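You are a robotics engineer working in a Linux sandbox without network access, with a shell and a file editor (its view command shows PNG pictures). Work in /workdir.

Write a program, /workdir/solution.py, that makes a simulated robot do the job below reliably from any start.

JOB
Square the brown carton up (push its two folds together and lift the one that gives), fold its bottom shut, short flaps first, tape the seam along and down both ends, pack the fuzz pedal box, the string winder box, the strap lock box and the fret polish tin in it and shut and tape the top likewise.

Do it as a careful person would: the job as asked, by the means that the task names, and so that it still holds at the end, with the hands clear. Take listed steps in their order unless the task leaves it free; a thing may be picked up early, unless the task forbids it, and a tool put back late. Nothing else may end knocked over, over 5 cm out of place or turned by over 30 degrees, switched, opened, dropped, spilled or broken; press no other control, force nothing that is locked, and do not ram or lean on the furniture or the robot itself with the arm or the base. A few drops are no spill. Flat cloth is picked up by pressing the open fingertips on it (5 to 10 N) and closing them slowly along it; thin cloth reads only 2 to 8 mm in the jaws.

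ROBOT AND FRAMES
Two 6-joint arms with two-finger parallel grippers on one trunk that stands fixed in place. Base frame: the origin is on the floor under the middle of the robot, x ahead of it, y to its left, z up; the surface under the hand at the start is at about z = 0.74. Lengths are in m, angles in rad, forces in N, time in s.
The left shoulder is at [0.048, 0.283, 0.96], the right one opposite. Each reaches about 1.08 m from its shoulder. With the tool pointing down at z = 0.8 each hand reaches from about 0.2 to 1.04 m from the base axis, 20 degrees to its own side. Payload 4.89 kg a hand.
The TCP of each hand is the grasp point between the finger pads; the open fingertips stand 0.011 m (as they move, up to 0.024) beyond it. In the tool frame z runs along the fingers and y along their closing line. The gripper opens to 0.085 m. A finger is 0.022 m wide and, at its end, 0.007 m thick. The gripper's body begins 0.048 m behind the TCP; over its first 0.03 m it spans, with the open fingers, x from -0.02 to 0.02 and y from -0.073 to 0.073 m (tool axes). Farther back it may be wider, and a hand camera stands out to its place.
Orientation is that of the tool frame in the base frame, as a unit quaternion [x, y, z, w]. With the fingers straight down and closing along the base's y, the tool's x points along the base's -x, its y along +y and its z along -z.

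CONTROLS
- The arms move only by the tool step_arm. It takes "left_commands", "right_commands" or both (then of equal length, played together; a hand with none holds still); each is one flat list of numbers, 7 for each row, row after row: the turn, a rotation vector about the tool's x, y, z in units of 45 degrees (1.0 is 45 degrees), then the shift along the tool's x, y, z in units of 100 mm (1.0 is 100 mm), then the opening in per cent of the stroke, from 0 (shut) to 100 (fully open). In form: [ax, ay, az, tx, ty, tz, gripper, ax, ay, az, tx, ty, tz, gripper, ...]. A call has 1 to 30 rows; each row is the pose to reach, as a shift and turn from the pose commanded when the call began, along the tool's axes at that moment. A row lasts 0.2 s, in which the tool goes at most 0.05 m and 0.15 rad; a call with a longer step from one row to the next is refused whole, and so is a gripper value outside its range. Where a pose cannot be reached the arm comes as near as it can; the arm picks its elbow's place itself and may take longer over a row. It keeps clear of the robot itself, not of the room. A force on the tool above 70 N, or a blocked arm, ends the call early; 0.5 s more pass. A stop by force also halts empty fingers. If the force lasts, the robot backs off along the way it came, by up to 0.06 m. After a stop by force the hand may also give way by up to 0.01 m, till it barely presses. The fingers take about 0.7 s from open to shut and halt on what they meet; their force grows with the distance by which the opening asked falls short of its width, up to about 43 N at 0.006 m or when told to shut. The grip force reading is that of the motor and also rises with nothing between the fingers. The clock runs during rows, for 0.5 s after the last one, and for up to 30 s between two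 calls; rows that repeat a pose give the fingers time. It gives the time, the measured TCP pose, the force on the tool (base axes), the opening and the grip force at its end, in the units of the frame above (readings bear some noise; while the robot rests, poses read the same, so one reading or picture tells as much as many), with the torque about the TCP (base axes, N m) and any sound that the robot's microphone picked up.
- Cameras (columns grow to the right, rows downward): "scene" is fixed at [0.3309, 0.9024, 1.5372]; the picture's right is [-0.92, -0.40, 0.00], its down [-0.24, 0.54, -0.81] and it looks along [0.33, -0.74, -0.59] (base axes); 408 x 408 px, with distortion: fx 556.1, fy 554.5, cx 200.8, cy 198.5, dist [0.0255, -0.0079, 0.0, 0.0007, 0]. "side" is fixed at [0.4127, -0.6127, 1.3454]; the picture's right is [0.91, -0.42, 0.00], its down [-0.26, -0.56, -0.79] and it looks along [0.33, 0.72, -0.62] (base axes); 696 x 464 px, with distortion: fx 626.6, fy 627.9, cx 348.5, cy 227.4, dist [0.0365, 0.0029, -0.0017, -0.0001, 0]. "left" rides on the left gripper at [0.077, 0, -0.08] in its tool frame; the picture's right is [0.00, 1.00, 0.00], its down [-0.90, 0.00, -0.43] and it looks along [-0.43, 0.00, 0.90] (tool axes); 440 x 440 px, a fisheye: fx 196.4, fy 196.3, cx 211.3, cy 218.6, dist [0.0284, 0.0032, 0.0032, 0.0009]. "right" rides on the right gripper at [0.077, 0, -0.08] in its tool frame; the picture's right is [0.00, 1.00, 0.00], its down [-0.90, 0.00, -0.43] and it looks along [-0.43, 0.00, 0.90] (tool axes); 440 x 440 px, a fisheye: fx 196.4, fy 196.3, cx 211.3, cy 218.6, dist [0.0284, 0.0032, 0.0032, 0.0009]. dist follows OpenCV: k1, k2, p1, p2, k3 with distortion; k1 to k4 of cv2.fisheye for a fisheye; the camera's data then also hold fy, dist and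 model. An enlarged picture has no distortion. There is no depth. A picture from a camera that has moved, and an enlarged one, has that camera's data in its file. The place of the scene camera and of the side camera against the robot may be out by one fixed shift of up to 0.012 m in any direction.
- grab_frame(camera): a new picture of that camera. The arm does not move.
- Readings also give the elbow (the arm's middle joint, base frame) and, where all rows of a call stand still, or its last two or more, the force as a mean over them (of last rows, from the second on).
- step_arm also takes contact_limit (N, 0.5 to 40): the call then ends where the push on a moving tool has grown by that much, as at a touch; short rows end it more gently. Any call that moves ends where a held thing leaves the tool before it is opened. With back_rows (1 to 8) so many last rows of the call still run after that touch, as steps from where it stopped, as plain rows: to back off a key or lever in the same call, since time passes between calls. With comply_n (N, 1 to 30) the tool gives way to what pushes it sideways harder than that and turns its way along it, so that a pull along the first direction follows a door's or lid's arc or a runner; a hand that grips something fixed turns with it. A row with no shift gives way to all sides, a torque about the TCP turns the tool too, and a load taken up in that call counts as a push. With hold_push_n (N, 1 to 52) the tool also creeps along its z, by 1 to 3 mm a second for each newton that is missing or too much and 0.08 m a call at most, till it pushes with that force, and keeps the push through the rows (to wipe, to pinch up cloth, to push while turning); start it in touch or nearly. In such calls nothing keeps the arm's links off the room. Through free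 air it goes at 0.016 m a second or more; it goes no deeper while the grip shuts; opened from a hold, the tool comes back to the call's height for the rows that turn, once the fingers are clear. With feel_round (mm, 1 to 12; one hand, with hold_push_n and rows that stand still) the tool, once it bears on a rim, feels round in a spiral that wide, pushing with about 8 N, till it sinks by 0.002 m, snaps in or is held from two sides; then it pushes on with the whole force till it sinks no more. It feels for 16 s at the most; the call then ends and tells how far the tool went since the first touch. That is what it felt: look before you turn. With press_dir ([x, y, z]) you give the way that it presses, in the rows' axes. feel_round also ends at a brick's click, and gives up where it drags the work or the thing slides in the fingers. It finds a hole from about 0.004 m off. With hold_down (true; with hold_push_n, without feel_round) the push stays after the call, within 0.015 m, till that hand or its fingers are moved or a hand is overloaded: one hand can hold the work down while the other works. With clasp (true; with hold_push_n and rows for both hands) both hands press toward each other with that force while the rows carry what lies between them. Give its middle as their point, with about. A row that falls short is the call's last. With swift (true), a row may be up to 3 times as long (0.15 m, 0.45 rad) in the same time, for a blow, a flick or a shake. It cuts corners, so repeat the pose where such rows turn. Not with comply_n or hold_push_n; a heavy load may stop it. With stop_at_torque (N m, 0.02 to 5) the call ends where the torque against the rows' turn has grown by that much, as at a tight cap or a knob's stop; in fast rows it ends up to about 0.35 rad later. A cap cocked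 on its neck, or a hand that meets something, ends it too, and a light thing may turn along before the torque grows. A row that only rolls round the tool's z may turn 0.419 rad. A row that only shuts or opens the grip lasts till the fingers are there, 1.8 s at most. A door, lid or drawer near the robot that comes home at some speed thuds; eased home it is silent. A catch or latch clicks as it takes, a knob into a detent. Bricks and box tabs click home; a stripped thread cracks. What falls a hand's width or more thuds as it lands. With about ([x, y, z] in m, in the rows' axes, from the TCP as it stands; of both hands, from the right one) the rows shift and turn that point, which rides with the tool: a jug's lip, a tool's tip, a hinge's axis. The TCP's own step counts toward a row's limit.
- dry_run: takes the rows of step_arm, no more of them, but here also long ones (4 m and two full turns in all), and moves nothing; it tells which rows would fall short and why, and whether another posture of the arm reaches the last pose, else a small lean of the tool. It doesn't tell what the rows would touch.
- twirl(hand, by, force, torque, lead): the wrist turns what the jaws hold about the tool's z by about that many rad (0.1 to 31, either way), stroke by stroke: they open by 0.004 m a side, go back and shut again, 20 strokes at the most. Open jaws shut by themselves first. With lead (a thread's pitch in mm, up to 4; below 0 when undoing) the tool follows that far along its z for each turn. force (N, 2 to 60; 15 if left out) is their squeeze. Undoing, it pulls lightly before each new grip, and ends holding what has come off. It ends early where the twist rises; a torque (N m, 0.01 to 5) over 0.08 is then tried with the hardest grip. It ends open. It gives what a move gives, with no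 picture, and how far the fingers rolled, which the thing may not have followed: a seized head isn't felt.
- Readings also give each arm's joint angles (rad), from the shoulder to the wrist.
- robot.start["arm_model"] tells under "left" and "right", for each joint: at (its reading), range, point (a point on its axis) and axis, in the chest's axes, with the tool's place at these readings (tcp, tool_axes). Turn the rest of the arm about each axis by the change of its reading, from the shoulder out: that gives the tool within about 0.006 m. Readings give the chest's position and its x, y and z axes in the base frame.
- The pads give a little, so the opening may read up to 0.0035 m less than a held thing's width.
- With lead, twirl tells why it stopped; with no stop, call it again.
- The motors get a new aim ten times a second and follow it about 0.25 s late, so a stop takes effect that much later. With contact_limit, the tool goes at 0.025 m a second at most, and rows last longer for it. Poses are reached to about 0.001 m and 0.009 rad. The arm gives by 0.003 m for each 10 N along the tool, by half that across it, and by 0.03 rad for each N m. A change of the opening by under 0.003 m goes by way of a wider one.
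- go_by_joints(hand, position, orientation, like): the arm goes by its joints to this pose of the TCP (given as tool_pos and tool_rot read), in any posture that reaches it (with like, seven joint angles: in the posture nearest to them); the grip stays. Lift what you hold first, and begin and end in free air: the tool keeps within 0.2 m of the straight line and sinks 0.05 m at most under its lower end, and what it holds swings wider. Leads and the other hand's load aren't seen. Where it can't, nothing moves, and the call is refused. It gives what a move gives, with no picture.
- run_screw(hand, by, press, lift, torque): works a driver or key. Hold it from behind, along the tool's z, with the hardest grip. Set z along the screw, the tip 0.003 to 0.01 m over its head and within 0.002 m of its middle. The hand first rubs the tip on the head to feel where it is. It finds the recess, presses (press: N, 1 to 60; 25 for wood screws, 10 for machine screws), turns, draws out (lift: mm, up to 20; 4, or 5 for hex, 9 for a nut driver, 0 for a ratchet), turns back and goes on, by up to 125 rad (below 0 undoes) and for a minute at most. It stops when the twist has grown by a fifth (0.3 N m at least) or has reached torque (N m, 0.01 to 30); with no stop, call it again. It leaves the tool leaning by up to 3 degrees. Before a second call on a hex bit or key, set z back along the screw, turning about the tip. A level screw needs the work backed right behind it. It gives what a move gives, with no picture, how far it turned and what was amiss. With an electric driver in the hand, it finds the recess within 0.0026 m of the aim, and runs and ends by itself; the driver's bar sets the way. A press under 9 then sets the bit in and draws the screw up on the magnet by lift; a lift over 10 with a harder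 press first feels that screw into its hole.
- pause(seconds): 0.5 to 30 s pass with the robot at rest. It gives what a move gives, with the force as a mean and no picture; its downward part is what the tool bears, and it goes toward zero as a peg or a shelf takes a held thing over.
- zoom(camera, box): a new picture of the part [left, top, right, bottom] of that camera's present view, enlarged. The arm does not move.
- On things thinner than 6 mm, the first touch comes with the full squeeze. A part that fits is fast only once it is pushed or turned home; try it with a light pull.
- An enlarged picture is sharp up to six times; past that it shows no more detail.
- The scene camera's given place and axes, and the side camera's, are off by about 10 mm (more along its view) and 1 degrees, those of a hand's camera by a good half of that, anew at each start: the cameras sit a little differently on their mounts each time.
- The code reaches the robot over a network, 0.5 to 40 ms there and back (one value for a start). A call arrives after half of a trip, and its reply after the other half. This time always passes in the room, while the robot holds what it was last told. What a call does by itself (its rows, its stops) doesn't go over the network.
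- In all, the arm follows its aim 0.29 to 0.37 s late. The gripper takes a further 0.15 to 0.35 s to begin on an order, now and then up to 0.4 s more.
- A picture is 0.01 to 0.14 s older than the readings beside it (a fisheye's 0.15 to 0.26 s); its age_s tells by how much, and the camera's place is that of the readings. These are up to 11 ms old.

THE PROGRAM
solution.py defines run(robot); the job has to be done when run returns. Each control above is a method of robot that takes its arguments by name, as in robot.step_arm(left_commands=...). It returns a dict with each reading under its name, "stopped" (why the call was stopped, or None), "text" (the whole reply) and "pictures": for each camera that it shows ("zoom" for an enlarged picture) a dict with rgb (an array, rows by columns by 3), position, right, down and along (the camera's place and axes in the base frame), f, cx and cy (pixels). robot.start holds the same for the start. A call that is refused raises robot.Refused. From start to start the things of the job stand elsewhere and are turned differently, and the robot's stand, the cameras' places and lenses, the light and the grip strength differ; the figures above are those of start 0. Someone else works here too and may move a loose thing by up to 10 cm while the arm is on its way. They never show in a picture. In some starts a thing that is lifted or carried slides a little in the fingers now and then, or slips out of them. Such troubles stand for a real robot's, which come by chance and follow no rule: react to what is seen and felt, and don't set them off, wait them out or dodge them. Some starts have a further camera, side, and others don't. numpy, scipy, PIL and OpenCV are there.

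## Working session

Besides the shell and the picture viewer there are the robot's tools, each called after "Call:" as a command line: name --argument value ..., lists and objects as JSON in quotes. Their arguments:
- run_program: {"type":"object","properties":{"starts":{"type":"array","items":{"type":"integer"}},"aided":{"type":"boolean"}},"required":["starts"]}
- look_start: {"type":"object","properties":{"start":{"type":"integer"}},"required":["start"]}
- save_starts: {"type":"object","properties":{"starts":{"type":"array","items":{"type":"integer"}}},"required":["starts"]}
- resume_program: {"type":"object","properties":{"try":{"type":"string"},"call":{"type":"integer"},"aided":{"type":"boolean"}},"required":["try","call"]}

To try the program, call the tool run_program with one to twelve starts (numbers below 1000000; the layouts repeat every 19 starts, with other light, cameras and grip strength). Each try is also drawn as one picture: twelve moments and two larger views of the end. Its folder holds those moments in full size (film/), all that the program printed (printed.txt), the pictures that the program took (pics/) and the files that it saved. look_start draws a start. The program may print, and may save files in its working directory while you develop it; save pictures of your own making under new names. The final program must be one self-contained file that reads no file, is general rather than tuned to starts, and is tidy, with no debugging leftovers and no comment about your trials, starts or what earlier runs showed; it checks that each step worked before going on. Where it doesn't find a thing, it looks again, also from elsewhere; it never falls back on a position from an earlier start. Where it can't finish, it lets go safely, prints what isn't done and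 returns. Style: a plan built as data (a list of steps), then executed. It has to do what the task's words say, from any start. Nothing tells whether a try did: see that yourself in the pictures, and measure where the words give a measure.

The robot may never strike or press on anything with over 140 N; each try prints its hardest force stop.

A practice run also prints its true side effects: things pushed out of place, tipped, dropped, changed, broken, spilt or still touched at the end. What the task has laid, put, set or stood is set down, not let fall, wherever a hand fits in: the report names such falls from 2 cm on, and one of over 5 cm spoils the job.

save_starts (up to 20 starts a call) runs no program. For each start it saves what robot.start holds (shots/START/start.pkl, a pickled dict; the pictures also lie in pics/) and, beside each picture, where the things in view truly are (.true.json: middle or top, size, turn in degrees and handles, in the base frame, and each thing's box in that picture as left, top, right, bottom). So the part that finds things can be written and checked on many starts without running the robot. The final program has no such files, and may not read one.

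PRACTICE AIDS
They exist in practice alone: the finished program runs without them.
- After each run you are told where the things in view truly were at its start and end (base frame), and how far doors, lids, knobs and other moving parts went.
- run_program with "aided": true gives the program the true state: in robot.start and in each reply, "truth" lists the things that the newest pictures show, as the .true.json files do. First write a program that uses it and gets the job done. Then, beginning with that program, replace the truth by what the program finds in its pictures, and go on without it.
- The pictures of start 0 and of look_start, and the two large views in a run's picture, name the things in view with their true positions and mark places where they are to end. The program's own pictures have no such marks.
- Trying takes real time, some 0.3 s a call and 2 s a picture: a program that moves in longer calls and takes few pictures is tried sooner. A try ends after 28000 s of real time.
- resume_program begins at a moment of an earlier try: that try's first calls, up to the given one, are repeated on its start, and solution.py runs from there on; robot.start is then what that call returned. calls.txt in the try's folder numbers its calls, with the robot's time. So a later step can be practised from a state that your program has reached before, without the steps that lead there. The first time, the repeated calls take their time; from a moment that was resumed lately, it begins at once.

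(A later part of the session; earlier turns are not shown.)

Call:
run_program --starts '[0,3,5,9,11]' --aided true

```text
start 0: the program ran to its end; ended at 29 s after 14 calls; force stops 0; side effects: gear carton left is still touched; picture: runs/035_start0/film.png
truly, at the start (base frame, m): brown carton middle [0.763, -0.03, 0.742], turned -90.0 degrees; fuzz pedal box middle [0.68, 0.146, 0.761], turned -159.0 degrees; brown carton inside top [0.718, -0.03, 0.813], turned -90.0 degrees; string winder box middle [0.904, 0.191, 0.755], turned -164.0 degrees; strap lock box middle [0.656, 0.241, 0.753], turned -92.0 degrees; fret polish tin middle [0.8, 0.198, 0.755], turned -60.0 degrees; bridge saddle middle [0.54, 0.355, 0.749], turned -90.0 degrees; brown carton back bottom flap middle [0.677, -0.17, 0.751], turned to 0.0 degrees (shut 90.0, open 0.0); bass knob middle [0.596, 0.355, 0.749], turned -90.0 degrees; brown carton right bottom flap middle [0.681, -0.2, 0.744], turned to -0.0 degrees (shut 90.0, open 0.0); brown carton back wall middle [0.763, -0.17, 0.751], turned to 178.0 degrees (shut 90.0, open 0.0); brown carton right wall middle [0.763, -0.2, 0.744], turned to 2.0 degrees (shut 90.0, open 0.0); bridge saddle middle [0.54, 0.41, 0.749], turned -90.0 degrees; bridge thumb nut middle [0.596, 0.41, 0.75], turned -90.0 degrees; bass knob middle [0.652, 0.41, 0.749], turned -90.0 degrees; red tape gun middle [0.809, -0.373, 0.769], turned 5.0 degrees
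truly, at the end (base frame, m): brown carton middle [0.762, -0.031, 0.742], turned -90.0 degrees; fuzz pedal box middle [0.68, 0.146, 0.761], turned -159.0 degrees; brown carton inside top [0.717, -0.031, 0.813], turned -90.0 degrees; string winder box middle [0.904, 0.191, 0.755], turned -164.0 degrees; strap lock box middle [0.656, 0.241, 0.753], turned -92.0 degrees; fret polish tin middle [0.8, 0.198, 0.755], turned -60.0 degrees; brown carton left wall middle [0.762, 0.002, 0.765], turned to 15.7 degrees (shut 90.0, open 0.0); red tape gun middle [0.809, -0.373, 0.769], turned 5.0 degrees; brown carton right wall middle [0.762, -0.199, 0.761], turned to 15.7 degrees (shut 90.0, open 0.0); brown carton left top flap middle [0.844, 0.002, 0.765], turned to 0.0 degrees (shut 90.0, open 0.0); brown carton left bottom flap middle [0.679, 0.002, 0.765], turned to 0.0 degrees (shut 90.0, open 0.0); brown carton right top flap middle [0.845, -0.199, 0.761], turned to -0.0 degrees (shut 90.0, open 0.0); brown carton back wall middle [0.762, -0.166, 0.784], turned to 164.3 degrees (shut 90.0, open 0.0); brown carton right bottom flap middle [0.68, -0.199, 0.761], turned to -0.0 degrees (shut 90.0, open 0.0); brown carton front top flap middle [0.848, -0.031, 0.742], turned to 0.0 degrees (shut 90.0, open 0.0); brown carton front bottom flap middle [0.676, -0.031, 0.742], turned to 0.0 degrees (shut 90.0, open 0.0)
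truly, parts that move: brown carton back bottom flap turns from 90 (shut) to 0 (open) degrees: 0 at the start, 0 to 0 on the way, 0 at the end; brown carton right bottom flap turns from 90 (shut) to 0 (open) degrees: -0 at the start, -0 to -0 on the way, -0 at the end; brown carton back wall turns from 90 (shut) to 0 (open) degrees: 178 at the start, 134.2 to 178 on the way, 164.3 at the end; brown carton right wall turns from 90 (shut) to 0 (open) degrees: 2 at the start, 2 to 45.8 on the way, 15.7 at the end; brown carton left bottom flap turns from 90 (shut) to 0 (open) degrees: 0 at the start, 0 to 0 on the way, 0 at the end; brown carton left wall turns from 90 (shut) to 0 (open) degrees: 2 at the start, 2 to 45.8 on the way, 15.7 at the end; brown carton front bottom flap turns from 90 (shut) to 0 (open) degrees: 0 at the start, 0 to 0 on the way, 0 at the end; brown carton left top flap turns from 90 (shut) to 0 (open) degrees: 0 at the start, 0 to 0 on the way, 0 at the end

start 3: the program ran to its end; ended at 2 s after 3 calls; force stops 0; side effects: none; picture: runs/035_start3/film.png
truly, at the start (base frame, m): brown carton middle [0.763, -0.08, 0.742], turned -90.0 degrees; fuzz pedal box middle [0.7, 0.09, 0.761], turned 0.0 degrees; brown carton inside top [0.718, -0.08, 0.813], turned -90.0 degrees; string winder box middle [0.815, 0.076, 0.755], turned -90.0 degrees; strap lock box middle [0.892, 0.174, 0.753], turned 130.0 degrees; fret polish tin middle [0.63, 0.202, 0.755], turned -30.0 degrees; brown carton back bottom flap middle [0.677, -0.22, 0.751], turned to 0.0 degrees (shut 90.0, open 0.0); brown carton back wall middle [0.763, -0.22, 0.751], turned to 178.0 degrees (shut 90.0, open 0.0); brown carton right bottom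 flap middle [0.681, -0.25, 0.744], turned to -0.0 degrees (shut 90.0, open 0.0); brown carton right wall middle [0.763, -0.25, 0.744], turned to 2.0 degrees (shut 90.0, open 0.0); brown carton back top flap middle [0.849, -0.22, 0.751], turned to 0.0 degrees (shut 90.0, open 0.0); brown carton right top flap middle [0.845, -0.25, 0.744], turned to -0.0 degrees (shut 90.0, open 0.0); brown carton front bottom flap middle [0.677, -0.08, 0.742], turned to 0.0 degrees (shut 90.0, open 0.0); brown carton left bottom flap middle [0.681, -0.05, 0.748], turned to 0.0 degrees (shut 90.0, open 0.0); brown carton left wall middle [0.763, -0.05, 0.748], turned to 2.0 degrees (shut 90.0, open 0.0); bass knob middle [0.652, 0.36, 0.749], turned -90.0 degrees
truly, at the end (base frame, m): brown carton middle [0.763, -0.08, 0.742], turned -90.0 degrees; fuzz pedal box middle [0.7, 0.09, 0.761], turned 0.0 degrees; brown carton inside top [0.718, -0.08, 0.813], turned -90.0 degrees; string winder box middle [0.815, 0.076, 0.755], turned -90.0 degrees; strap lock box middle [0.892, 0.174, 0.753], turned 130.0 degrees; fret polish tin middle [0.63, 0.202, 0.755], turned -30.0 degrees; brown carton back bottom flap middle [0.677, -0.22, 0.751], turned to 0.0 degrees (shut 90.0, open 0.0); brown carton right bottom flap middle [0.681, -0.25, 0.744], turned to -0.0 degrees (shut 90.0, open 0.0); brown carton right wall middle [0.763, -0.25, 0.744], turned to 2.0 degrees (shut 90.0, open 0.0); brown carton back wall middle [0.763, -0.22, 0.751], turned to 178.0 degrees (shut 90.0, open 0.0); bass knob middle [0.596, 0.305, 0.749], turned -90.0 degrees; red tape gun middle [0.809, -0.423, 0.769], turned 5.0 degrees; bridge saddle middle [0.54, 0.305, 0.749], turned -90.0 degrees; bass knob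 middle [0.652, 0.36, 0.749], turned -90.0 degrees; bridge thumb nut middle [0.596, 0.36, 0.75], turned -90.0 degrees
truly, parts that move: brown carton back bottom flap turns from 90 (shut) to 0 (open) degrees: 0 at the start, 0 to 0 on the way, 0 at the end; brown carton back wall turns from 90 (shut) to 0 (open) degrees: 178 at the start, 178 to 178 on the way, 178 at the end; brown carton right bottom flap turns from 90 (shut) to 0 (open) degrees: -0 at the start, -0 to -0 on the way, -0 at the end; brown carton right wall turns from 90 (shut) to 0 (open) degrees: 2 at the start, 2 to 2 on the way, 2 at the end; brown carton back top flap turns from 90 (shut) to 0 (open) degrees: 0 at the start, 0 to 0 on the way, 0 at the end; brown carton right top flap turns from 90 (shut) to 0 (open) degrees: -0 at the start, -0 to -0 on the way, -0 at the end; brown carton front bottom flap turns from 90 (shut) to 0 (open) degrees: 0 at the start, 0 to 0 on the way, 0 at the end; brown carton left bottom flap turns from 90 (shut) to 0 (open) degrees: 0 at the start, 0 to 0 on the way, 0 at the end

start 5: the program ran to its end; ended at 27 s after 12 calls; force stops 0; side effects: gear carton left is still touched; picture: runs/035_start5/film.png
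truly, at the start (base frame, m): brown carton middle [0.763, -0.08, 0.742], turned -90.0 degrees; fuzz pedal box middle [0.7, 0.09, 0.761], turned 0.0 degrees; brown carton inside top [0.718, -0.08, 0.813], turned -90.0 degrees; string winder box middle [0.897, 0.135, 0.755], turned -77.0 degrees; strap lock box middle [0.703, 0.228, 0.753], turned 76.0 degrees; fret polish tin middle [0.808, 0.146, 0.755], turned -55.0 degrees; brown carton back bottom flap middle [0.677, -0.22, 0.751], turned to 0.0 degrees (shut 90.0, open 0.0); brown carton right bottom flap middle [0.681, -0.25, 0.744], turned to -0.0 degrees (shut 90.0, open 0.0); brown carton front bottom flap middle [0.677, -0.08, 0.742], turned to 0.0 degrees (shut 90.0, open 0.0); brown carton left bottom flap middle [0.681, -0.05, 0.748], turned to 0.0 degrees (shut 90.0, open 0.0); brown carton back wall middle [0.763, -0.22, 0.751], turned to 178.0 degrees (shut 90.0, open 0.0); bass knob middle [0.596, 0.305, 0.749], turned -90.0 degrees; bridge saddle middle [0.54, 0.305, 0.749], turned -90.0 degrees; brown carton right wall middle [0.763, -0.25, 0.744], turned to 2.0 degrees (shut 90.0, open 0.0); bridge thumb nut middle [0.596, 0.36, 0.75], turned -90.0 degrees; bass knob middle [0.652, 0.36, 0.749], turned -90.0 degrees
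truly, at the end (base frame, m): brown carton middle [0.763, -0.082, 0.742], turned -90.0 degrees; fuzz pedal box middle [0.7, 0.09, 0.761], turned 0.0 degrees; brown carton inside top [0.719, -0.082, 0.813], turned -90.0 degrees; string winder box middle [0.897, 0.135, 0.755], turned -77.0 degrees; strap lock box middle [0.703, 0.228, 0.753], turned 76.0 degrees; fret polish tin middle [0.808, 0.146, 0.755], turned -55.0 degrees; brown carton left wall middle [0.763, -0.048, 0.765], turned to 16.0 degrees (shut 90.0, open 0.0); red tape gun middle [0.809, -0.423, 0.769], turned 5.0 degrees; brown carton right wall middle [0.763, -0.25, 0.761], turned to 16.0 degrees (shut 90.0, open 0.0); brown carton left bottom flap middle [0.681, -0.048, 0.765], turned to 0.0 degrees (shut 90.0, open 0.0); brown carton left top flap middle [0.846, -0.048, 0.765], turned to 0.0 degrees (shut 90.0, open 0.0); brown carton back wall middle [0.763, -0.216, 0.784], turned to 164.0 degrees (shut 90.0, open 0.0); brown carton right top flap middle [0.845, -0.249, 0.761], turned to -0.0 degrees (shut 90.0, open 0.0); brown carton right bottom flap middle [0.681, -0.249, 0.761], turned to -0.0 degrees (shut 90.0, open 0.0); brown carton front bottom flap middle [0.677, -0.081, 0.742], turned to 0.0 degrees (shut 90.0, open 0.0); brown carton front top flap middle [0.85, -0.082, 0.742], turned to 0.0 degrees (shut 90.0, open 0.0)
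truly, parts that move: brown carton back bottom flap turns from 90 (shut) to 0 (open) degrees: 0 at the start, 0 to 0 on the way, 0 at the end; brown carton right bottom flap turns from 90 (shut) to 0 (open) degrees: -0 at the start, -0 to -0 on the way, -0 at the end; brown carton front bottom flap turns from 90 (shut) to 0 (open) degrees: 0 at the start, 0 to 0 on the way, 0 at the end; brown carton left bottom flap turns from 90 (shut) to 0 (open) degrees: 0 at the start, 0 to 0 on the way, 0 at the end; brown carton back wall turns from 90 (shut) to 0 (open) degrees: 178 at the start, 134.3 to 178 on the way, 164 at the end; brown carton right wall turns from 90 (shut) to 0 (open) degrees: 2 at the start, 2 to 45.7 on the way, 16 at the end; brown carton left wall turns from 90 (shut) to 0 (open) degrees: 2 at the start, 2 to 45.7 on the way, 16 at the end; brown carton left top flap turns from 90 (shut) to 0 (open) degrees: 0 at the start, 0 to 0 on the way, 0 at the end

start 9: the program ran to its end; ended at 27 s after 12 calls; force stops 0; side effects: gear carton left is still touched; picture: runs/035_start9/film.png
truly, at the start (base frame, m): brown carton middle [0.763, -0.13, 0.742], turned -90.0 degrees; fuzz pedal box middle [0.708, 0.059, 0.761], turned 159.0 degrees; brown carton inside top [0.718, -0.13, 0.813], turned -90.0 degrees; string winder box middle [0.858, 0.059, 0.755], turned 167.0 degrees; strap lock box middle [0.644, 0.187, 0.753], turned 117.0 degrees; fret polish tin middle [0.834, 0.167, 0.755], turned 97.0 degrees; bass knob middle [0.596, 0.255, 0.749], turned -90.0 degrees; bridge saddle middle [0.54, 0.255, 0.749], turned -90.0 degrees; brown carton back bottom flap middle [0.677, -0.27, 0.751], turned to 0.0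 degrees (shut 90.0, open 0.0); brown carton front bottom flap middle [0.677, -0.13, 0.742], turned to 0.0 degrees (shut 90.0, open 0.0); bridge thumb nut middle [0.596, 0.31, 0.75], turned -90.0 degrees; bridge saddle middle [0.54, 0.31, 0.749], turned -90.0 degrees; brown carton left bottom flap middle [0.681, -0.1, 0.748], turned to 0.0 degrees (shut 90.0, open 0.0); bass knob middle [0.652, 0.31, 0.749], turned -90.0 degrees; brown carton right bottom flap middle [0.681, -0.3, 0.744], turned to -0.0 degrees (shut 90.0, open 0.0); bridge thumb nut middle [0.596, 0.365, 0.75], turned -90.0 degrees
truly, at the end (base frame, m): brown carton middle [0.763, -0.132, 0.742], turned -90.0 degrees; fuzz pedal box middle [0.708, 0.059, 0.761], turned 159.0 degrees; brown carton inside top [0.718, -0.133, 0.813], turned -90.0 degrees; string winder box middle [0.858, 0.059, 0.755], turned 167.0 degrees; strap lock box middle [0.644, 0.187, 0.753], turned 117.0 degrees; fret polish tin middle [0.834, 0.167, 0.755], turned 97.0 degrees; brown carton left wall middle [0.763, -0.099, 0.766], turned to 16.8 degrees (shut 90.0, open 0.0); red tape gun middle [0.809, -0.473, 0.769], turned 5.0 degrees; brown carton right wall middle [0.763, -0.3, 0.762], turned to 16.8 degrees (shut 90.0, open 0.0); brown carton left top flap middle [0.845, -0.099, 0.766], turned to 0.0 degrees (shut 90.0, open 0.0); brown carton left bottom flap middle [0.68, -0.099, 0.766], turned to 0.0 degrees (shut 90.0, open 0.0); brown carton back wall middle [0.763, -0.266, 0.786], turned to 163.2 degrees (shut 90.0, open 0.0); brown carton right bottom flap middle [0.681, -0.3, 0.762], turned to -0.0 degrees (shut 90.0, open 0.0); brown carton right top flap middle [0.846, -0.3, 0.762], turned to -0.0 degrees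 (shut 90.0, open 0.0); brown carton front top flap middle [0.849, -0.132, 0.742], turned to 0.0 degrees (shut 90.0, open 0.0); brown carton front bottom flap middle [0.676, -0.133, 0.742], turned to 0.0 degrees (shut 90.0, open 0.0)
truly, parts that move: brown carton back bottom flap turns from 90 (shut) to 0 (open) degrees: 0 at the start, 0 to 0 on the way, 0 at the end; brown carton front bottom flap turns from 90 (shut) to 0 (open) degrees: 0 at the start, 0 to 0 on the way, 0 at the end; brown carton left bottom flap turns from 90 (shut) to 0 (open) degrees: 0 at the start, 0 to 0 on the way, 0 at the end; brown carton right bottom flap turns from 90 (shut) to 0 (open) degrees: -0 at the start, -0 to -0 on the way, -0 at the end; brown carton back wall turns from 90 (shut) to 0 (open) degrees: 178 at the start, 133.9 to 178 on the way, 163.2 at the end; brown carton right wall turns from 90 (shut) to 0 (open) degrees: 2 at the start, 2 to 46.1 on the way, 16.8 at the end; brown carton left wall turns from 90 (shut) to 0 (open) degrees: 2 at the start, 2 to 46.1 on the way, 16.8 at the end; brown carton left top flap turns from 90 (shut) to 0 (open) degrees: 0 at the start, 0 to 0 on the way, 0 at the end

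start 11: the program ran to its end; ended at 2 s after 3 calls; force stops 0; side effects: none; picture: runs/035_start11/film.png
truly, at the start (base frame, m): brown carton middle [0.763, -0.13, 0.742], turned -90.0 degrees; fuzz pedal box middle [0.7, 0.04, 0.761], turned 0.0 degrees; brown carton inside top [0.718, -0.13, 0.813], turned -90.0 degrees; string winder box middle [0.89, 0.11, 0.755], turned 7.0 degrees; strap lock box middle [0.647, 0.175, 0.753], turned 95.0 degrees; fret polish tin middle [0.768, 0.154, 0.755], turned 144.0 degrees; brown carton back bottom flap middle [0.677, -0.27, 0.751], turned to 0.0 degrees (shut 90.0, open 0.0); brown carton front bottom flap middle [0.677, -0.13, 0.742], turned to 0.0 degrees (shut 90.0, open 0.0); brown carton left bottom flap middle [0.681, -0.1, 0.748], turned to 0.0 degrees (shut 90.0, open 0.0); brown carton right bottom flap middle [0.681, -0.3, 0.744], turned to -0.0 degrees (shut 90.0, open 0.0); brown carton back wall middle [0.763, -0.27, 0.751], turned to 178.0 degrees (shut 90.0, open 0.0); bridge saddle middle [0.54, 0.255, 0.749], turned -90.0 degrees; brown carton left wall middle [0.763, -0.1, 0.748], turned to 2.0 degrees (shut 90.0, open 0.0); brown carton right wall middle [0.763, -0.3, 0.744], turned to 2.0 degrees (shut 90.0, open 0.0); bridge saddle middle [0.54, 0.31, 0.749], turned -90.0 degrees; bass knob middle [0.596, 0.255, 0.749], turned -90.0 degrees
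truly, at the end (base frame, m): brown carton middle [0.763, -0.13, 0.742], turned -90.0 degrees; fuzz pedal box middle [0.7, 0.04, 0.761], turned 0.0 degrees; brown carton inside top [0.718, -0.13, 0.813], turned -90.0 degrees; string winder box middle [0.89, 0.11, 0.755], turned 7.0 degrees; strap lock box middle [0.647, 0.175, 0.753], turned 95.0 degrees; fret polish tin middle [0.768, 0.154, 0.755], turned 144.0 degrees; brown carton back bottom flap middle [0.677, -0.27, 0.751], turned to 0.0 degrees (shut 90.0, open 0.0); brown carton right bottom flap middle [0.681, -0.3, 0.744], turned to -0.0 degrees (shut 90.0, open 0.0); bass knob middle [0.596, 0.255, 0.749], turned -90.0 degrees; brown carton back wall middle [0.763, -0.27, 0.751], turned to 178.0 degrees (shut 90.0, open 0.0); brown carton right wall middle [0.763, -0.3, 0.744], turned to 2.0 degrees (shut 90.0, open 0.0); bridge saddle middle [0.54, 0.255, 0.749], turned -90.0 degrees; bass knob middle [0.652, 0.31, 0.749], turned -90.0 degrees; bridge thumb nut middle [0.596, 0.31, 0.75], turned -90.0 degrees; bridge saddle middle [0.54, 0.31, 0.749], turned -90.0 degrees; brown carton front bottom flap middle [0.677, -0.13, 0.742], turned to 0.0 degrees (shut 90.0, open 0.0)
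truly, parts that move: brown carton back bottom flap turns from 90 (shut) to 0 (open) degrees: 0 at the start, 0 to 0 on the way, 0 at the end; brown carton front bottom flap turns from 90 (shut) to 0 (open) degrees: 0 at the start, 0 to 0 on the way, 0 at the end; brown carton left bottom flap turns from 90 (shut) to 0 (open) degrees: 0 at the start, 0 to 0 on the way, 0 at the end; brown carton right bottom flap turns from 90 (shut) to 0 (open) degrees: -0 at the start, -0 to -0 on the way, -0 at the end; brown carton back wall turns from 90 (shut) to 0 (open) degrees: 178 at the start, 178 to 178 on the way, 178 at the end; brown carton left wall turns from 90 (shut) to 0 (open) degrees: 2 at the start, 2 to 2 on the way, 2 at the end; brown carton right wall turns from 90 (shut) to 0 (open) degrees: 2 at the start, 2 to 2 on the way, 2 at the end
```

```bash
cd /workdir; for d in runs/035_*; do echo $d; grep -v -E "SEEN|==|survey" $d/log.txt | sed -E 's/^\[[0-9]+\] +l\([^)]*\) F\([^,]*,([^,]*),([^)]*)\) g[0-9]+ r\(([^)]*)\) F\([^,]*,([^,]*),([^)]*)\).*/F\1\/\5/' | tr '\n' ' ' | cut -c1-700; echo; done
```

```text
runs/035_start0
0.003 0.008 F-0.5/-0.0 F0.1/-0.5 F-0.7/0.1 corners (-0.2,108.8,3.6) (0.1,-250.6,8.0) F10.2/-0.5 [2.0] F9.9/0.2 [2.0] F14.4/0.7 [2.0] F19.1/1.4 [9.8] corners (0.6,99.0,3.2) (1.2,-238.3,26.1) F12.4/2.6 [19.2] F5.6/1.2 [30.8] F4.8/1.5 [45.8] [14]  r(763,-302,800) F(-0.2,-0.0,0.1) g26 [15.7] 

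runs/035_start11
Traceback (most recent call last):   File "solution.py", line 885, in run     try: step(job, *args)          ~~~~^^^^^^^^^^^^     self.edge, self.carton, self.gun, self.items = self.eyes.bench()                                                    ~~~~~~~~~~~~~~~^^   File "solution.py", line 852, in bench                                                         ~~~~~~~~~~~~^^^^^^^ TypeError: 'NoneType' object is not subscriptable  

runs/035_start3
Traceback (most recent call last):   File "solution.py", line 885, in run     try: step(job, *args)          ~~~~^^^^^^^^^^^^     self.edge, self.carton, self.gun, self.items = self.eyes.bench()                                                    ~~~~~~~~~~~~~~~^^   File "solution.py", line 850, in bench ValueError: min() iterable argument is empty  

runs/035_start5
0.003 0.01 F0.0/-0.1 F-0.0/-0.3 F-0.8/0.1 corners (0.0,108.0,3.6) (-0.0,-249.4,9.8) F11.7/-0.3 [2.1] F11.2/0.4 [4.7] corners (0.2,99.2,3.8) (0.3,-239.3,27.7) F15.1/2.9 [18.5] F9.3/2.1 [30.3] F5.0/2.2 [45.7] [12]  r(763,-351,801) F(0.0,-0.1,0.1) g26 [16.0] 

runs/035_start9
0.0015 0.008 F0.1/0.1 F0.1/0.2 F0.4/-0.1 corners (0.4,107.8,1.9) (0.3,-248.4,8.5) F12.2/0.8 [2.0] F12.7/0.5 [7.8] corners (1.9,99.9,2.1) (1.1,-238.1,25.9) F17.0/3.0 [18.5] F10.8/3.0 [30.5] F6.9/4.0 [46.1] [12]  r(763,-401,799) F(0.0,-0.1,-0.2) g25 [16.8] 
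```

```bash
cd /workdir && ls && ls runs | tail -5 && wc -l src/* dv/* && cat src/a_base.py
```

```text
__pycache__
cam.py
dev
dv
geo.py
kk.py
lay.py
layouts.json
lg
lib0.py
m1.py
mk
mont.py
ortho.py
ov.py
pics
runs
shots
show
solution.py
src
start0
tr.py
v
035_start0
035_start11
035_start3
035_start5
035_start9
  269 src/a_base.py
  113 src/b_model.py
   43 src/c_eyes.py
  341 src/d_job.py
  123 dv/harness.py
   85 dv/mock.py
   20 dv/x1.py
  994 total
"""Square up a flat carton, shut and tape its bottom, pack it, shut and tape its top."""
from collections import namedtuple
from itertools import product

import cv2
import numpy as np
from scipy.spatial.transform import Rotation

X, Y, Z = np.eye(3)
HANDS = ("left", "right")
SIDE = {"left": 1, "right": -1}
BENCH = 0.74


class Trouble(Exception):
    """A step did not come out as it should."""


# ---------------------------------------------------------------- poses (4 x 4, angles in degrees)

def sin(deg):
    return np.sin(np.radians(deg))


def cos(deg):
    return np.cos(np.radians(deg))


def unit(v):
    return np.asarray(v, float) / np.linalg.norm(v)


def wrap(deg, period=360):
    return (deg + period / 2) % period - period / 2


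def shift(*v):
    T = np.eye(4)
    T[:3, 3] = np.hstack(v)
    return T


def turn(axis, deg):
    T = np.eye(4)
    T[:3, :3] = cv2.Rodrigues(unit(axis) * np.radians(deg))[0]
    return T


def axes(x, y):
    T = np.eye(4)
    T[:3, :3] = np.column_stack([x, y, np.cross(x, y)])
    return T


def on_bench(x, y, yaw):
    return shift(x, y, BENCH) @ turn(Z, yaw)


def at(T, p):
    return np.asarray(p, float) @ T[:3, :3].T + T[:3, 3]


def inv(T):
    return np.linalg.inv(T)


def raised(T, by):
    return shift(0, 0, by) @ T


def backed(T, by):
    return T @ shift(0, 0, -by)


def azimuth(v):
    return np.degrees(np.arctan2(v[1], v[0]))


def yaw_of(T):
    return azimuth(T[:3, 0])


def rotvec(T):
    return Rotation.from_matrix(T[:3, :3]).as_rotvec()


def blend(A, B, s):
    T = shift(A[:3, 3] * (1 - s) + B[:3, 3] * s)
    T[:3, :3] = A[:3, :3] @ cv2.Rodrigues(rotvec(inv(A) @ B) * s)[0]
    return T


def apart(A, B):
    """Distance (m) and angle (rad) between two poses."""
    D = inv(A) @ B
    return np.linalg.norm(D[:3, 3]), np.linalg.norm(rotvec(D))


def upright(camera, lean=0, toward=None):
    """Fingers down, the camera at that azimuth; then the hand's top leans toward another."""
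    toward = camera if toward is None else toward
    return turn([-sin(toward), cos(toward), 0], lean) @ turn(Z, camera) @ axes(X, -Y)


def tip(grip):
    """How far the fingertips stand beyond the TCP at this opening (per cent)."""
    return np.interp(grip, [0, 20, 40, 60, 80, 100], [.024, .0237, .0225, .020, .0163, .011])


def place(point, attitude, local=(0, 0, 0)):
    """The pose with this attitude whose point `local` lies at `point`."""
    return shift(point) @ attitude @ shift(-np.asarray(local, float))


# ---------------------------------------------------------------- the arms' reach

JOINT_RANGE = np.array([[-2.967, 2.967], [-1.658, 1.955], [-1, 2.862],
                        [-1.152, 4.765], [0.15, 2.967], [-3.054, 3.054]])


def shoulder(hand):
    return np.array([0.06, 0.42 * SIDE[hand], 0.96])


def joints(hand, T):
    """The joint angles for a TCP pose, and the reach (m) that is left."""
    s, along = SIDE[hand], T[:3, 2]
    wrist = T[:3, 3] - 0.242 * along - shoulder(hand)
    heading = np.arctan2(wrist[1], wrist[0]) + s * np.arcsin(min(1, 0.134 / np.hypot(*wrist[:2])))
    ahead = np.array([np.cos(heading), np.sin(heading), 0])
    across = np.cross(Z, ahead)
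    link = unit(np.cross(along, across))
    a, b = (wrist - 0.1 * link) @ ahead, (wrist - 0.1 * link)[2]
    elbow = np.arccos(np.clip((a * a + b * b - .425 ** 2 - .392 ** 2) / (2 * .425 * .392), -1, 1))
    lift = np.arctan2(a, b) - np.arctan2(.392 * np.sin(elbow), .425 + .392 * np.cos(elbow))
    pitch = (lift + elbow + np.pi / 2 - np.arctan2(link @ ahead, link[2]) + 1.335) % (2 * np.pi) - 1.335
    bend = np.arccos(np.clip(-s * along @ across, -1, 1))
    roll = -s * np.arctan2(link @ T[:3, 1], -link @ T[:3, 0])
    return np.array([-s * heading, lift, elbow, pitch, bend, roll]), 0.8168 - np.hypot(a, b)


def slack(hand, T):
    """Reach (m) left at a pose; a joint's room counts 0.1 m to the radian. Below 0: out of reach."""
    q, reach = joints(hand, T)
    return min(reach, 0.1 * np.minimum(q - JOINT_RANGE[:, 0], JOINT_RANGE[:, 1] - q).min())


def drawn_in(hand, T):
    """The pose, moved level toward the shoulder as far as it takes to be in reach."""
    inward = unit((shoulder(hand) - T[:3, 3]) * [1, 1, 0])
    for gone in np.arange(0, 0.4, 0.01):
        if joints(hand, shift(inward * gone) @ T)[1] > 0.012:
            break
    return shift(inward * gone) @ T


def easiest(hand, options):
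    """Of several lists of poses, the first that is well in reach, else the least bad."""
    return max(options, key=lambda poses: min(0.012, *(slack(hand, T) for T in poses)))


def swing(hand, A, B):
    """Poses from A to B that roll the wrist the way round that its range allows."""
    pivot = np.cross(A[:3, 2], B[:3, 2]) + [1e-9, 0, 0]
    tilt = np.degrees(np.arctan2(np.linalg.norm(pivot), A[:3, 2] @ B[:3, 2]))
    short = yaw_of(inv(turn(pivot, tilt) @ A) @ B)
    wanted = np.degrees(joints(hand, B)[0][5] - joints(hand, A)[0][5]) * -SIDE[hand]
    roll = min((short, short - 360, short + 360), key=lambda r: abs(r - wanted))
    return [shift(blend(A, B, s)[:3, 3]) @ turn(pivot, tilt * s) @ shift(-A[:3, 3]) @ A @ turn(Z, roll * s)
            for s in np.linspace(0, 1, 7)[1:]]


# ---------------------------------------------------------------- moving

class Arms:
    """Moves both hands through poses in the base frame and keeps their latest readings."""

    def __init__(self, robot):
        self.robot = robot
        self.reply = robot.start
        self.heard = ""
        self.aim = {h: self.pose(h) for h in HANDS}
        self.grip = {h: min(100.0, self.gap(h) / 0.00085) for h in HANDS}

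    def pose(self, hand):
        T = shift(self.reply[hand + "_tool_pos"])
        T[:3, :3] = Rotation.from_quat(self.reply[hand + "_tool_rot"]).as_matrix()
        return T

    def force(self, hand):
        return np.array(self.reply.get(hand + "_mean force", self.reply[hand + "_ft_force"]))

    def gap(self, hand):
        return self.reply[hand + "_finger_gap"]

    def play(self, rows, **options):
        """Send rows of (pose, opening) for each hand. False if they were cut short."""
        for first in range(0, len(next(iter(rows.values()))), 30):
            part = {h: r[first:first + 30] for h, r in rows.items()}
            commands = {}
            for h in part:
                steps = [(inv(self.aim[h]) @ T, grip) for T, grip in part[h]]
                commands[h + "_commands"] = [float(v) for D, grip in steps
                                             for v in (*rotvec(D) / (np.pi / 4), *D[:3, 3] * 10, grip)]
            self.reply = self.robot.step_arm(**commands, **options)
            self.heard += " ".join(ln for ln in self.reply["text"].split("\n") if ln.startswith("heard"))
            cut = bool(self.reply["stopped"]) or "short" in self.reply["text"]
            for h in part:
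                goal, self.grip[h] = part[h][-1]
                self.aim[h] = self.pose(h) if cut else goal
            if cut:
                return False
        return True

    def move(self, left=None, right=None, grips=None, speed=0.1, rate=0.5, rest=0, **options):
        """Go through a pose or a list of poses with either hand or both (m/s, rad/s)."""
        grips = grips or {}
        ways = {}
        for h, way in zip(HANDS, (left, right)):
            if way is not None or h in grips:
                way = [self.aim[h]] if way is None else [way] if isinstance(way, np.ndarray) else list(way)
                ways[h] = [self.aim[h]] + way
        rows = {h: [] for h in ways}
        for k in range(1, max(map(len, ways.values()))):
            legs = {h: (w[min(k - 1, len(w) - 1)], w[min(k, len(w) - 1)]) for h, w in ways.items()}
            need = max(max(d / speed, a / rate) for d, a in (apart(*leg) for leg in legs.values()))
            n = max(1, int(np.ceil(need / 0.2 - 1e-6)))
            for h in ways:
                rows[h] += [(blend(*legs[h], (i + 1) / n), grips.get(h, self.grip[h])) for i in range(n)]
        return self.play({h: r + r[-1:] * rest for h, r in rows.items()}, **options)

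    def must(self, *args, **options):
        if not self.move(*args, **options):
            raise Trouble("a move was cut short: %s" % (self.reply["stopped"] or "out of reach"))

    def travel(self, left=None, right=None, grips=None):
        """Go through free air, and take the poses reached there as the new aims."""
        ways = {}
        for h, goals in zip(HANDS, (left, right)):
            if goals is not None:
                stops = [self.aim[h]] + ([goals] if isinstance(goals, np.ndarray) else list(goals))
                ways[h] = [T for A, B in zip(stops, stops[1:]) for T in swing(h, A, B)]
        self.must(**ways, grips=grips, speed=0.2, rate=0.7, rest=2)
        for h in ways:
            self.aim[h] = self.pose(h)

    def nudge(self, hand, *offset, **options):
        return self.move(**{hand: shift(*offset) @ self.aim[hand]}, **options)

    def touch(self, hand, goal, limit=3):
        """Creep toward a pose. True if something was met on the way."""
        return not self.move(**{hand: goal}, speed=0.012, contact_limit=limit) and bool(self.reply["stopped"])

    def press(self, hand, way, newtons, give=0.0004, most=0.012):
        """Advance along `way` till the hand pushes with that force. The force that it got."""
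        way, gone = unit(way), 0.0
        self.move(**{hand: self.aim[hand]}, rest=2)
        for _ in range(5):
            missing = newtons + self.force(hand) @ way
            if abs(missing) < 0.2 * newtons or gone >= most:
                break
            step = min(missing * give, most - gone)
            gone += step
            self.nudge(hand, way * step, speed=0.02, rest=3)
        return -self.force(hand) @ way

    def fingers(self, hand, grip):
        self.move(grips={hand: grip}, rest=5)
```

```bash
cd /workdir && cat src/b_model.py src/c_eyes.py
```

```text
# ---------------------------------------------------------------- the things of the job

LENGTH, WIDTH, CARD = 0.200, 0.140, 0.0035      # the carton inside, and the card's thickness
FLAP = 0.071
HINGE = {"near": 0.0465, "far": 0.0465, "left": 0.0505, "right": 0.0505}    # from the walls' middle
LYING = axes(Y, -Z)                             # the tube on its side, bottom end toward the robot


class Carton(namedtuple("Carton", "stance x y yaw skew near far left right", defaults=[0.0] * 5)):
    """How the carton stands, how far it is out of square, and how far its upper flaps are folded in.

    It rests on its "side" (flat at a skew of 90), on its open "flaps", on an "end" or on its "bottom".
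    """

    def base(self):
        return on_bench(self.x, self.y, self.yaw)

    def frame(self):
        """The middle of the walls; x runs along the seam and z toward the upper flaps."""
        if self.stance == "side":
            return self.base() @ shift(0, -WIDTH / 2 * sin(self.skew), CARD + WIDTH / 2 * cos(self.skew)) @ LYING
        if self.stance == "end":
            return self.base() @ shift(0, 0, LENGTH / 2 + CARD) @ turn(Y, -90)
        return self.base() @ shift(0, 0, HINGE["left"] + (FLAP if self.stance == "flaps" else CARD / 2))

    def top(self):
        """The middle of the outer face of the upper flaps, once they are shut."""
        return self.frame() @ shift(0, 0, HINGE["left"] + CARD / 2)

    def wall(self, name):
        """The middle of a wall, with x outward."""
        s = 1 if name in ("far", "left") else -1
        if name in ("near", "far"):
            middle, heading = s * LENGTH / 2 * X, 90 - 90 * s - self.skew
        else:
            middle, heading = s * WIDTH / 2 * np.array([sin(self.skew), cos(self.skew), 0]), 90 * s
        return self.frame() @ shift(middle) @ turn(Z, heading) @ shift(CARD / 2, 0, 0)

    def crease(self, name):
        return self.wall(name) @ shift(0, 0, HINGE[name])

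    def panels(self):
        """Walls and flaps as (pose, half sizes)."""
        under = 0 if self.stance in ("side", "flaps") else 90
        out = []
        for name, hinge in HINGE.items():
            F = self.wall(name)
            half = (WIDTH if name in ("near", "far") else LENGTH) / 2
            out.append((F, np.array([CARD / 2, half, hinge])))
            for end, fold in ((1, getattr(self, name)), (-1, under)):
                leaf = shift(0, 0, end * hinge) @ turn(Y, -end * fold) @ shift(0, 0, end * FLAP / 2)
                out.append((F @ leaf, np.array([CARD / 2, half - 0.003, FLAP / 2])))
        return out

    def height(self):
        return {"side": WIDTH * cos(self.skew) + 0.01, "flaps": 0.243, "end": 0.207, "bottom": 0.174}[self.stance]


# Each has a corner of the carton: `end` is -1 for the near one, `row` 1 for the left one.
Item = namedtuple("Item", "name size round hue end row")
FUZZ = Item("fuzz pedal box", (0.105, 0.055, 0.042), False, 280, -1, 1)
WINDER = Item("string winder box", (0.100, 0.040, 0.030), False, 212, 1, -1)
STRAP = Item("strap lock box", (0.070, 0.046, 0.026), False, 22, -1, -1)
TIN = Item("fret polish tin", (0.051, 0.051, 0.030), True, 125, 1, 1)
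ITEMS = (FUZZ, WINDER, STRAP, TIN)

# The gun's frame lies in its handle, with x toward the roller and z up as it rests on the bench.
GUN_HALF = 0.029
ROLL, ROLL_RADIUS = np.array([0.134, 0.0245, 0.0]), 0.055
ROLLER, ROLLER_RADIUS = np.array([0.235, -0.0335, 0.0]), 0.012
GUN_GRASP = shift(0.03, 0, 0.002) @ turn(Y, -45) @ axes(-X, Y)


def gun_upright(x, z, lead):
    """The gun with its roller at (x, 0, z), heading for -x, its handle leading by that angle."""
    return place([x, 0, z], turn(Y, -lead) @ axes(-Z, X), ROLLER)


# ---------------------------------------------------------------- where the hands take hold

def fold_stop(flat, opened, squeeze):
    """Left hand: a shut fingertip behind the left fold; at first it bears on the lower layer alone."""
    lean, climb = np.interp(opened, [45, 85], [9, 33]), np.interp(opened, [50, 80], [0, 0.015])
    y = LENGTH / 2 + CARD * sin(opened) - climb * cos(opened) - squeeze
    return flat @ place([0, y, climb + 0.014 * sin(lean) - 0.001], upright(180, lean, 90), [0, -0.007, tip(0)])


def fold_push(flat, opened, squeeze):
    """Right hand: the fingers' sides overhang the right fold, so that at first they bear on the upper layer."""
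    lean = np.interp(opened, [25, 85], [12, 45])
    reach, proud = WIDTH - squeeze, CARD * max(sin(lean), sin(opened - lean))
    y, z = -LENGTH / 2 - reach * cos(opened) - proud * cos(lean), CARD + reach * sin(opened) + proud * sin(lean)
    return flat @ place([0, y, z], upright(-90, lean, 90), [-0.011, 0, tip(30) - 0.008])


def clasp(hand, half, lean, squeeze):
    """Two fingertips on a side wall, in a frame between the walls with y through them."""
    s = SIDE[hand]
    return place([0, s * (half - squeeze), 0], turn(Y, -60) @ upright(90 * s, lean), [-0.011, 0, tip(60)])


def riding(crease, fold, attitude, hold=0.055):
    """Shut fingertips that take a flap along by its edge, and end on its face `hold` from the crease."""
    along, out = np.array([-sin(fold), 0, cos(fold)]), np.array([cos(fold), 0, sin(fold)])
    slope = attitude[:3, 2] @ along
    if slope < 0:
        press = np.interp(-slope, [0.2, 0.7], [0, 0.004])
        return crease @ place(along * (FLAP - press) + out * CARD / 2 * sin(fold), attitude, [0, 0, tip(0)])
    corner = min(product((-0.011, 0.011), (-0.007, 0.007), [tip(0)]), key=lambda c: attitude[:3, :3] @ c @ out)
    radius = np.interp(slope, [0, 0.5], [FLAP - 0.011, hold])
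    return crease @ place(along * radius + out * CARD / 2, attitude, [corner[0], 0, tip(0)])


# ---------------------------------------------------------------- seeing

class View:
    """A picture without distortion, and the pose of the camera that took it."""

    def __init__(self, hand, picture, tool):
        self.hand, self.tool, self.rgb = hand, tool, picture["rgb"]
        self.given = camera_pose(picture)
        self.f, self.centre = picture["f"], np.array([picture["cx"], picture["cy"]])


def camera_pose(picture):
    right = unit(picture["right"])
    return shift(picture["position"]) @ axes(right, unit(np.cross(picture["along"], right)))


class Eyes:
    """Finds the things of the job with the two hand cameras."""

    def __init__(self, arms):
        self.arms = arms
        start = arms.reply["pictures"]
        self.lens = {h: (start[h]["f"], np.array([start[h]["cx"], start[h]["cy"]])) for h in HANDS}
        self.mount = {h: inv(arms.pose(h)) @ camera_pose(start[h]) for h in HANDS}

    def facing(self, target, eye, camera=180):
        """The TCP pose with the camera at `eye`, at that azimuth from the fingers, and the target in clear view."""
        away = np.subtract(eye, target)
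        slant = np.degrees(np.arctan2(np.hypot(*away[:2]), away[2]))
        attitude = upright(0, 0.7 * slant, azimuth(away)) @ turn(Z, -camera)
        return place(eye, attitude, self.mount["left"][:3, 3])

    def picture(self, hand, target, radius):
        """An enlarged picture of what lies within `radius` of the target."""
        f, centre = self.lens[hand]
        p = at(inv(self.arms.pose(hand) @ self.mount[hand]), target)
        middle = centre + f * np.arctan2(np.hypot(*p[:2]), p[2]) * unit(p[:2])
        half = min(f * np.arctan(radius / np.linalg.norm(p)), 170)
        middle = np.clip(middle, half, 440 - half)
        reply = self.arms.robot.zoom(camera=hand, box=[int(v) for v in (*(middle - half), *(middle + half))])
        return View(hand, reply["pictures"]["zoom"], self.arms.pose(hand))
```

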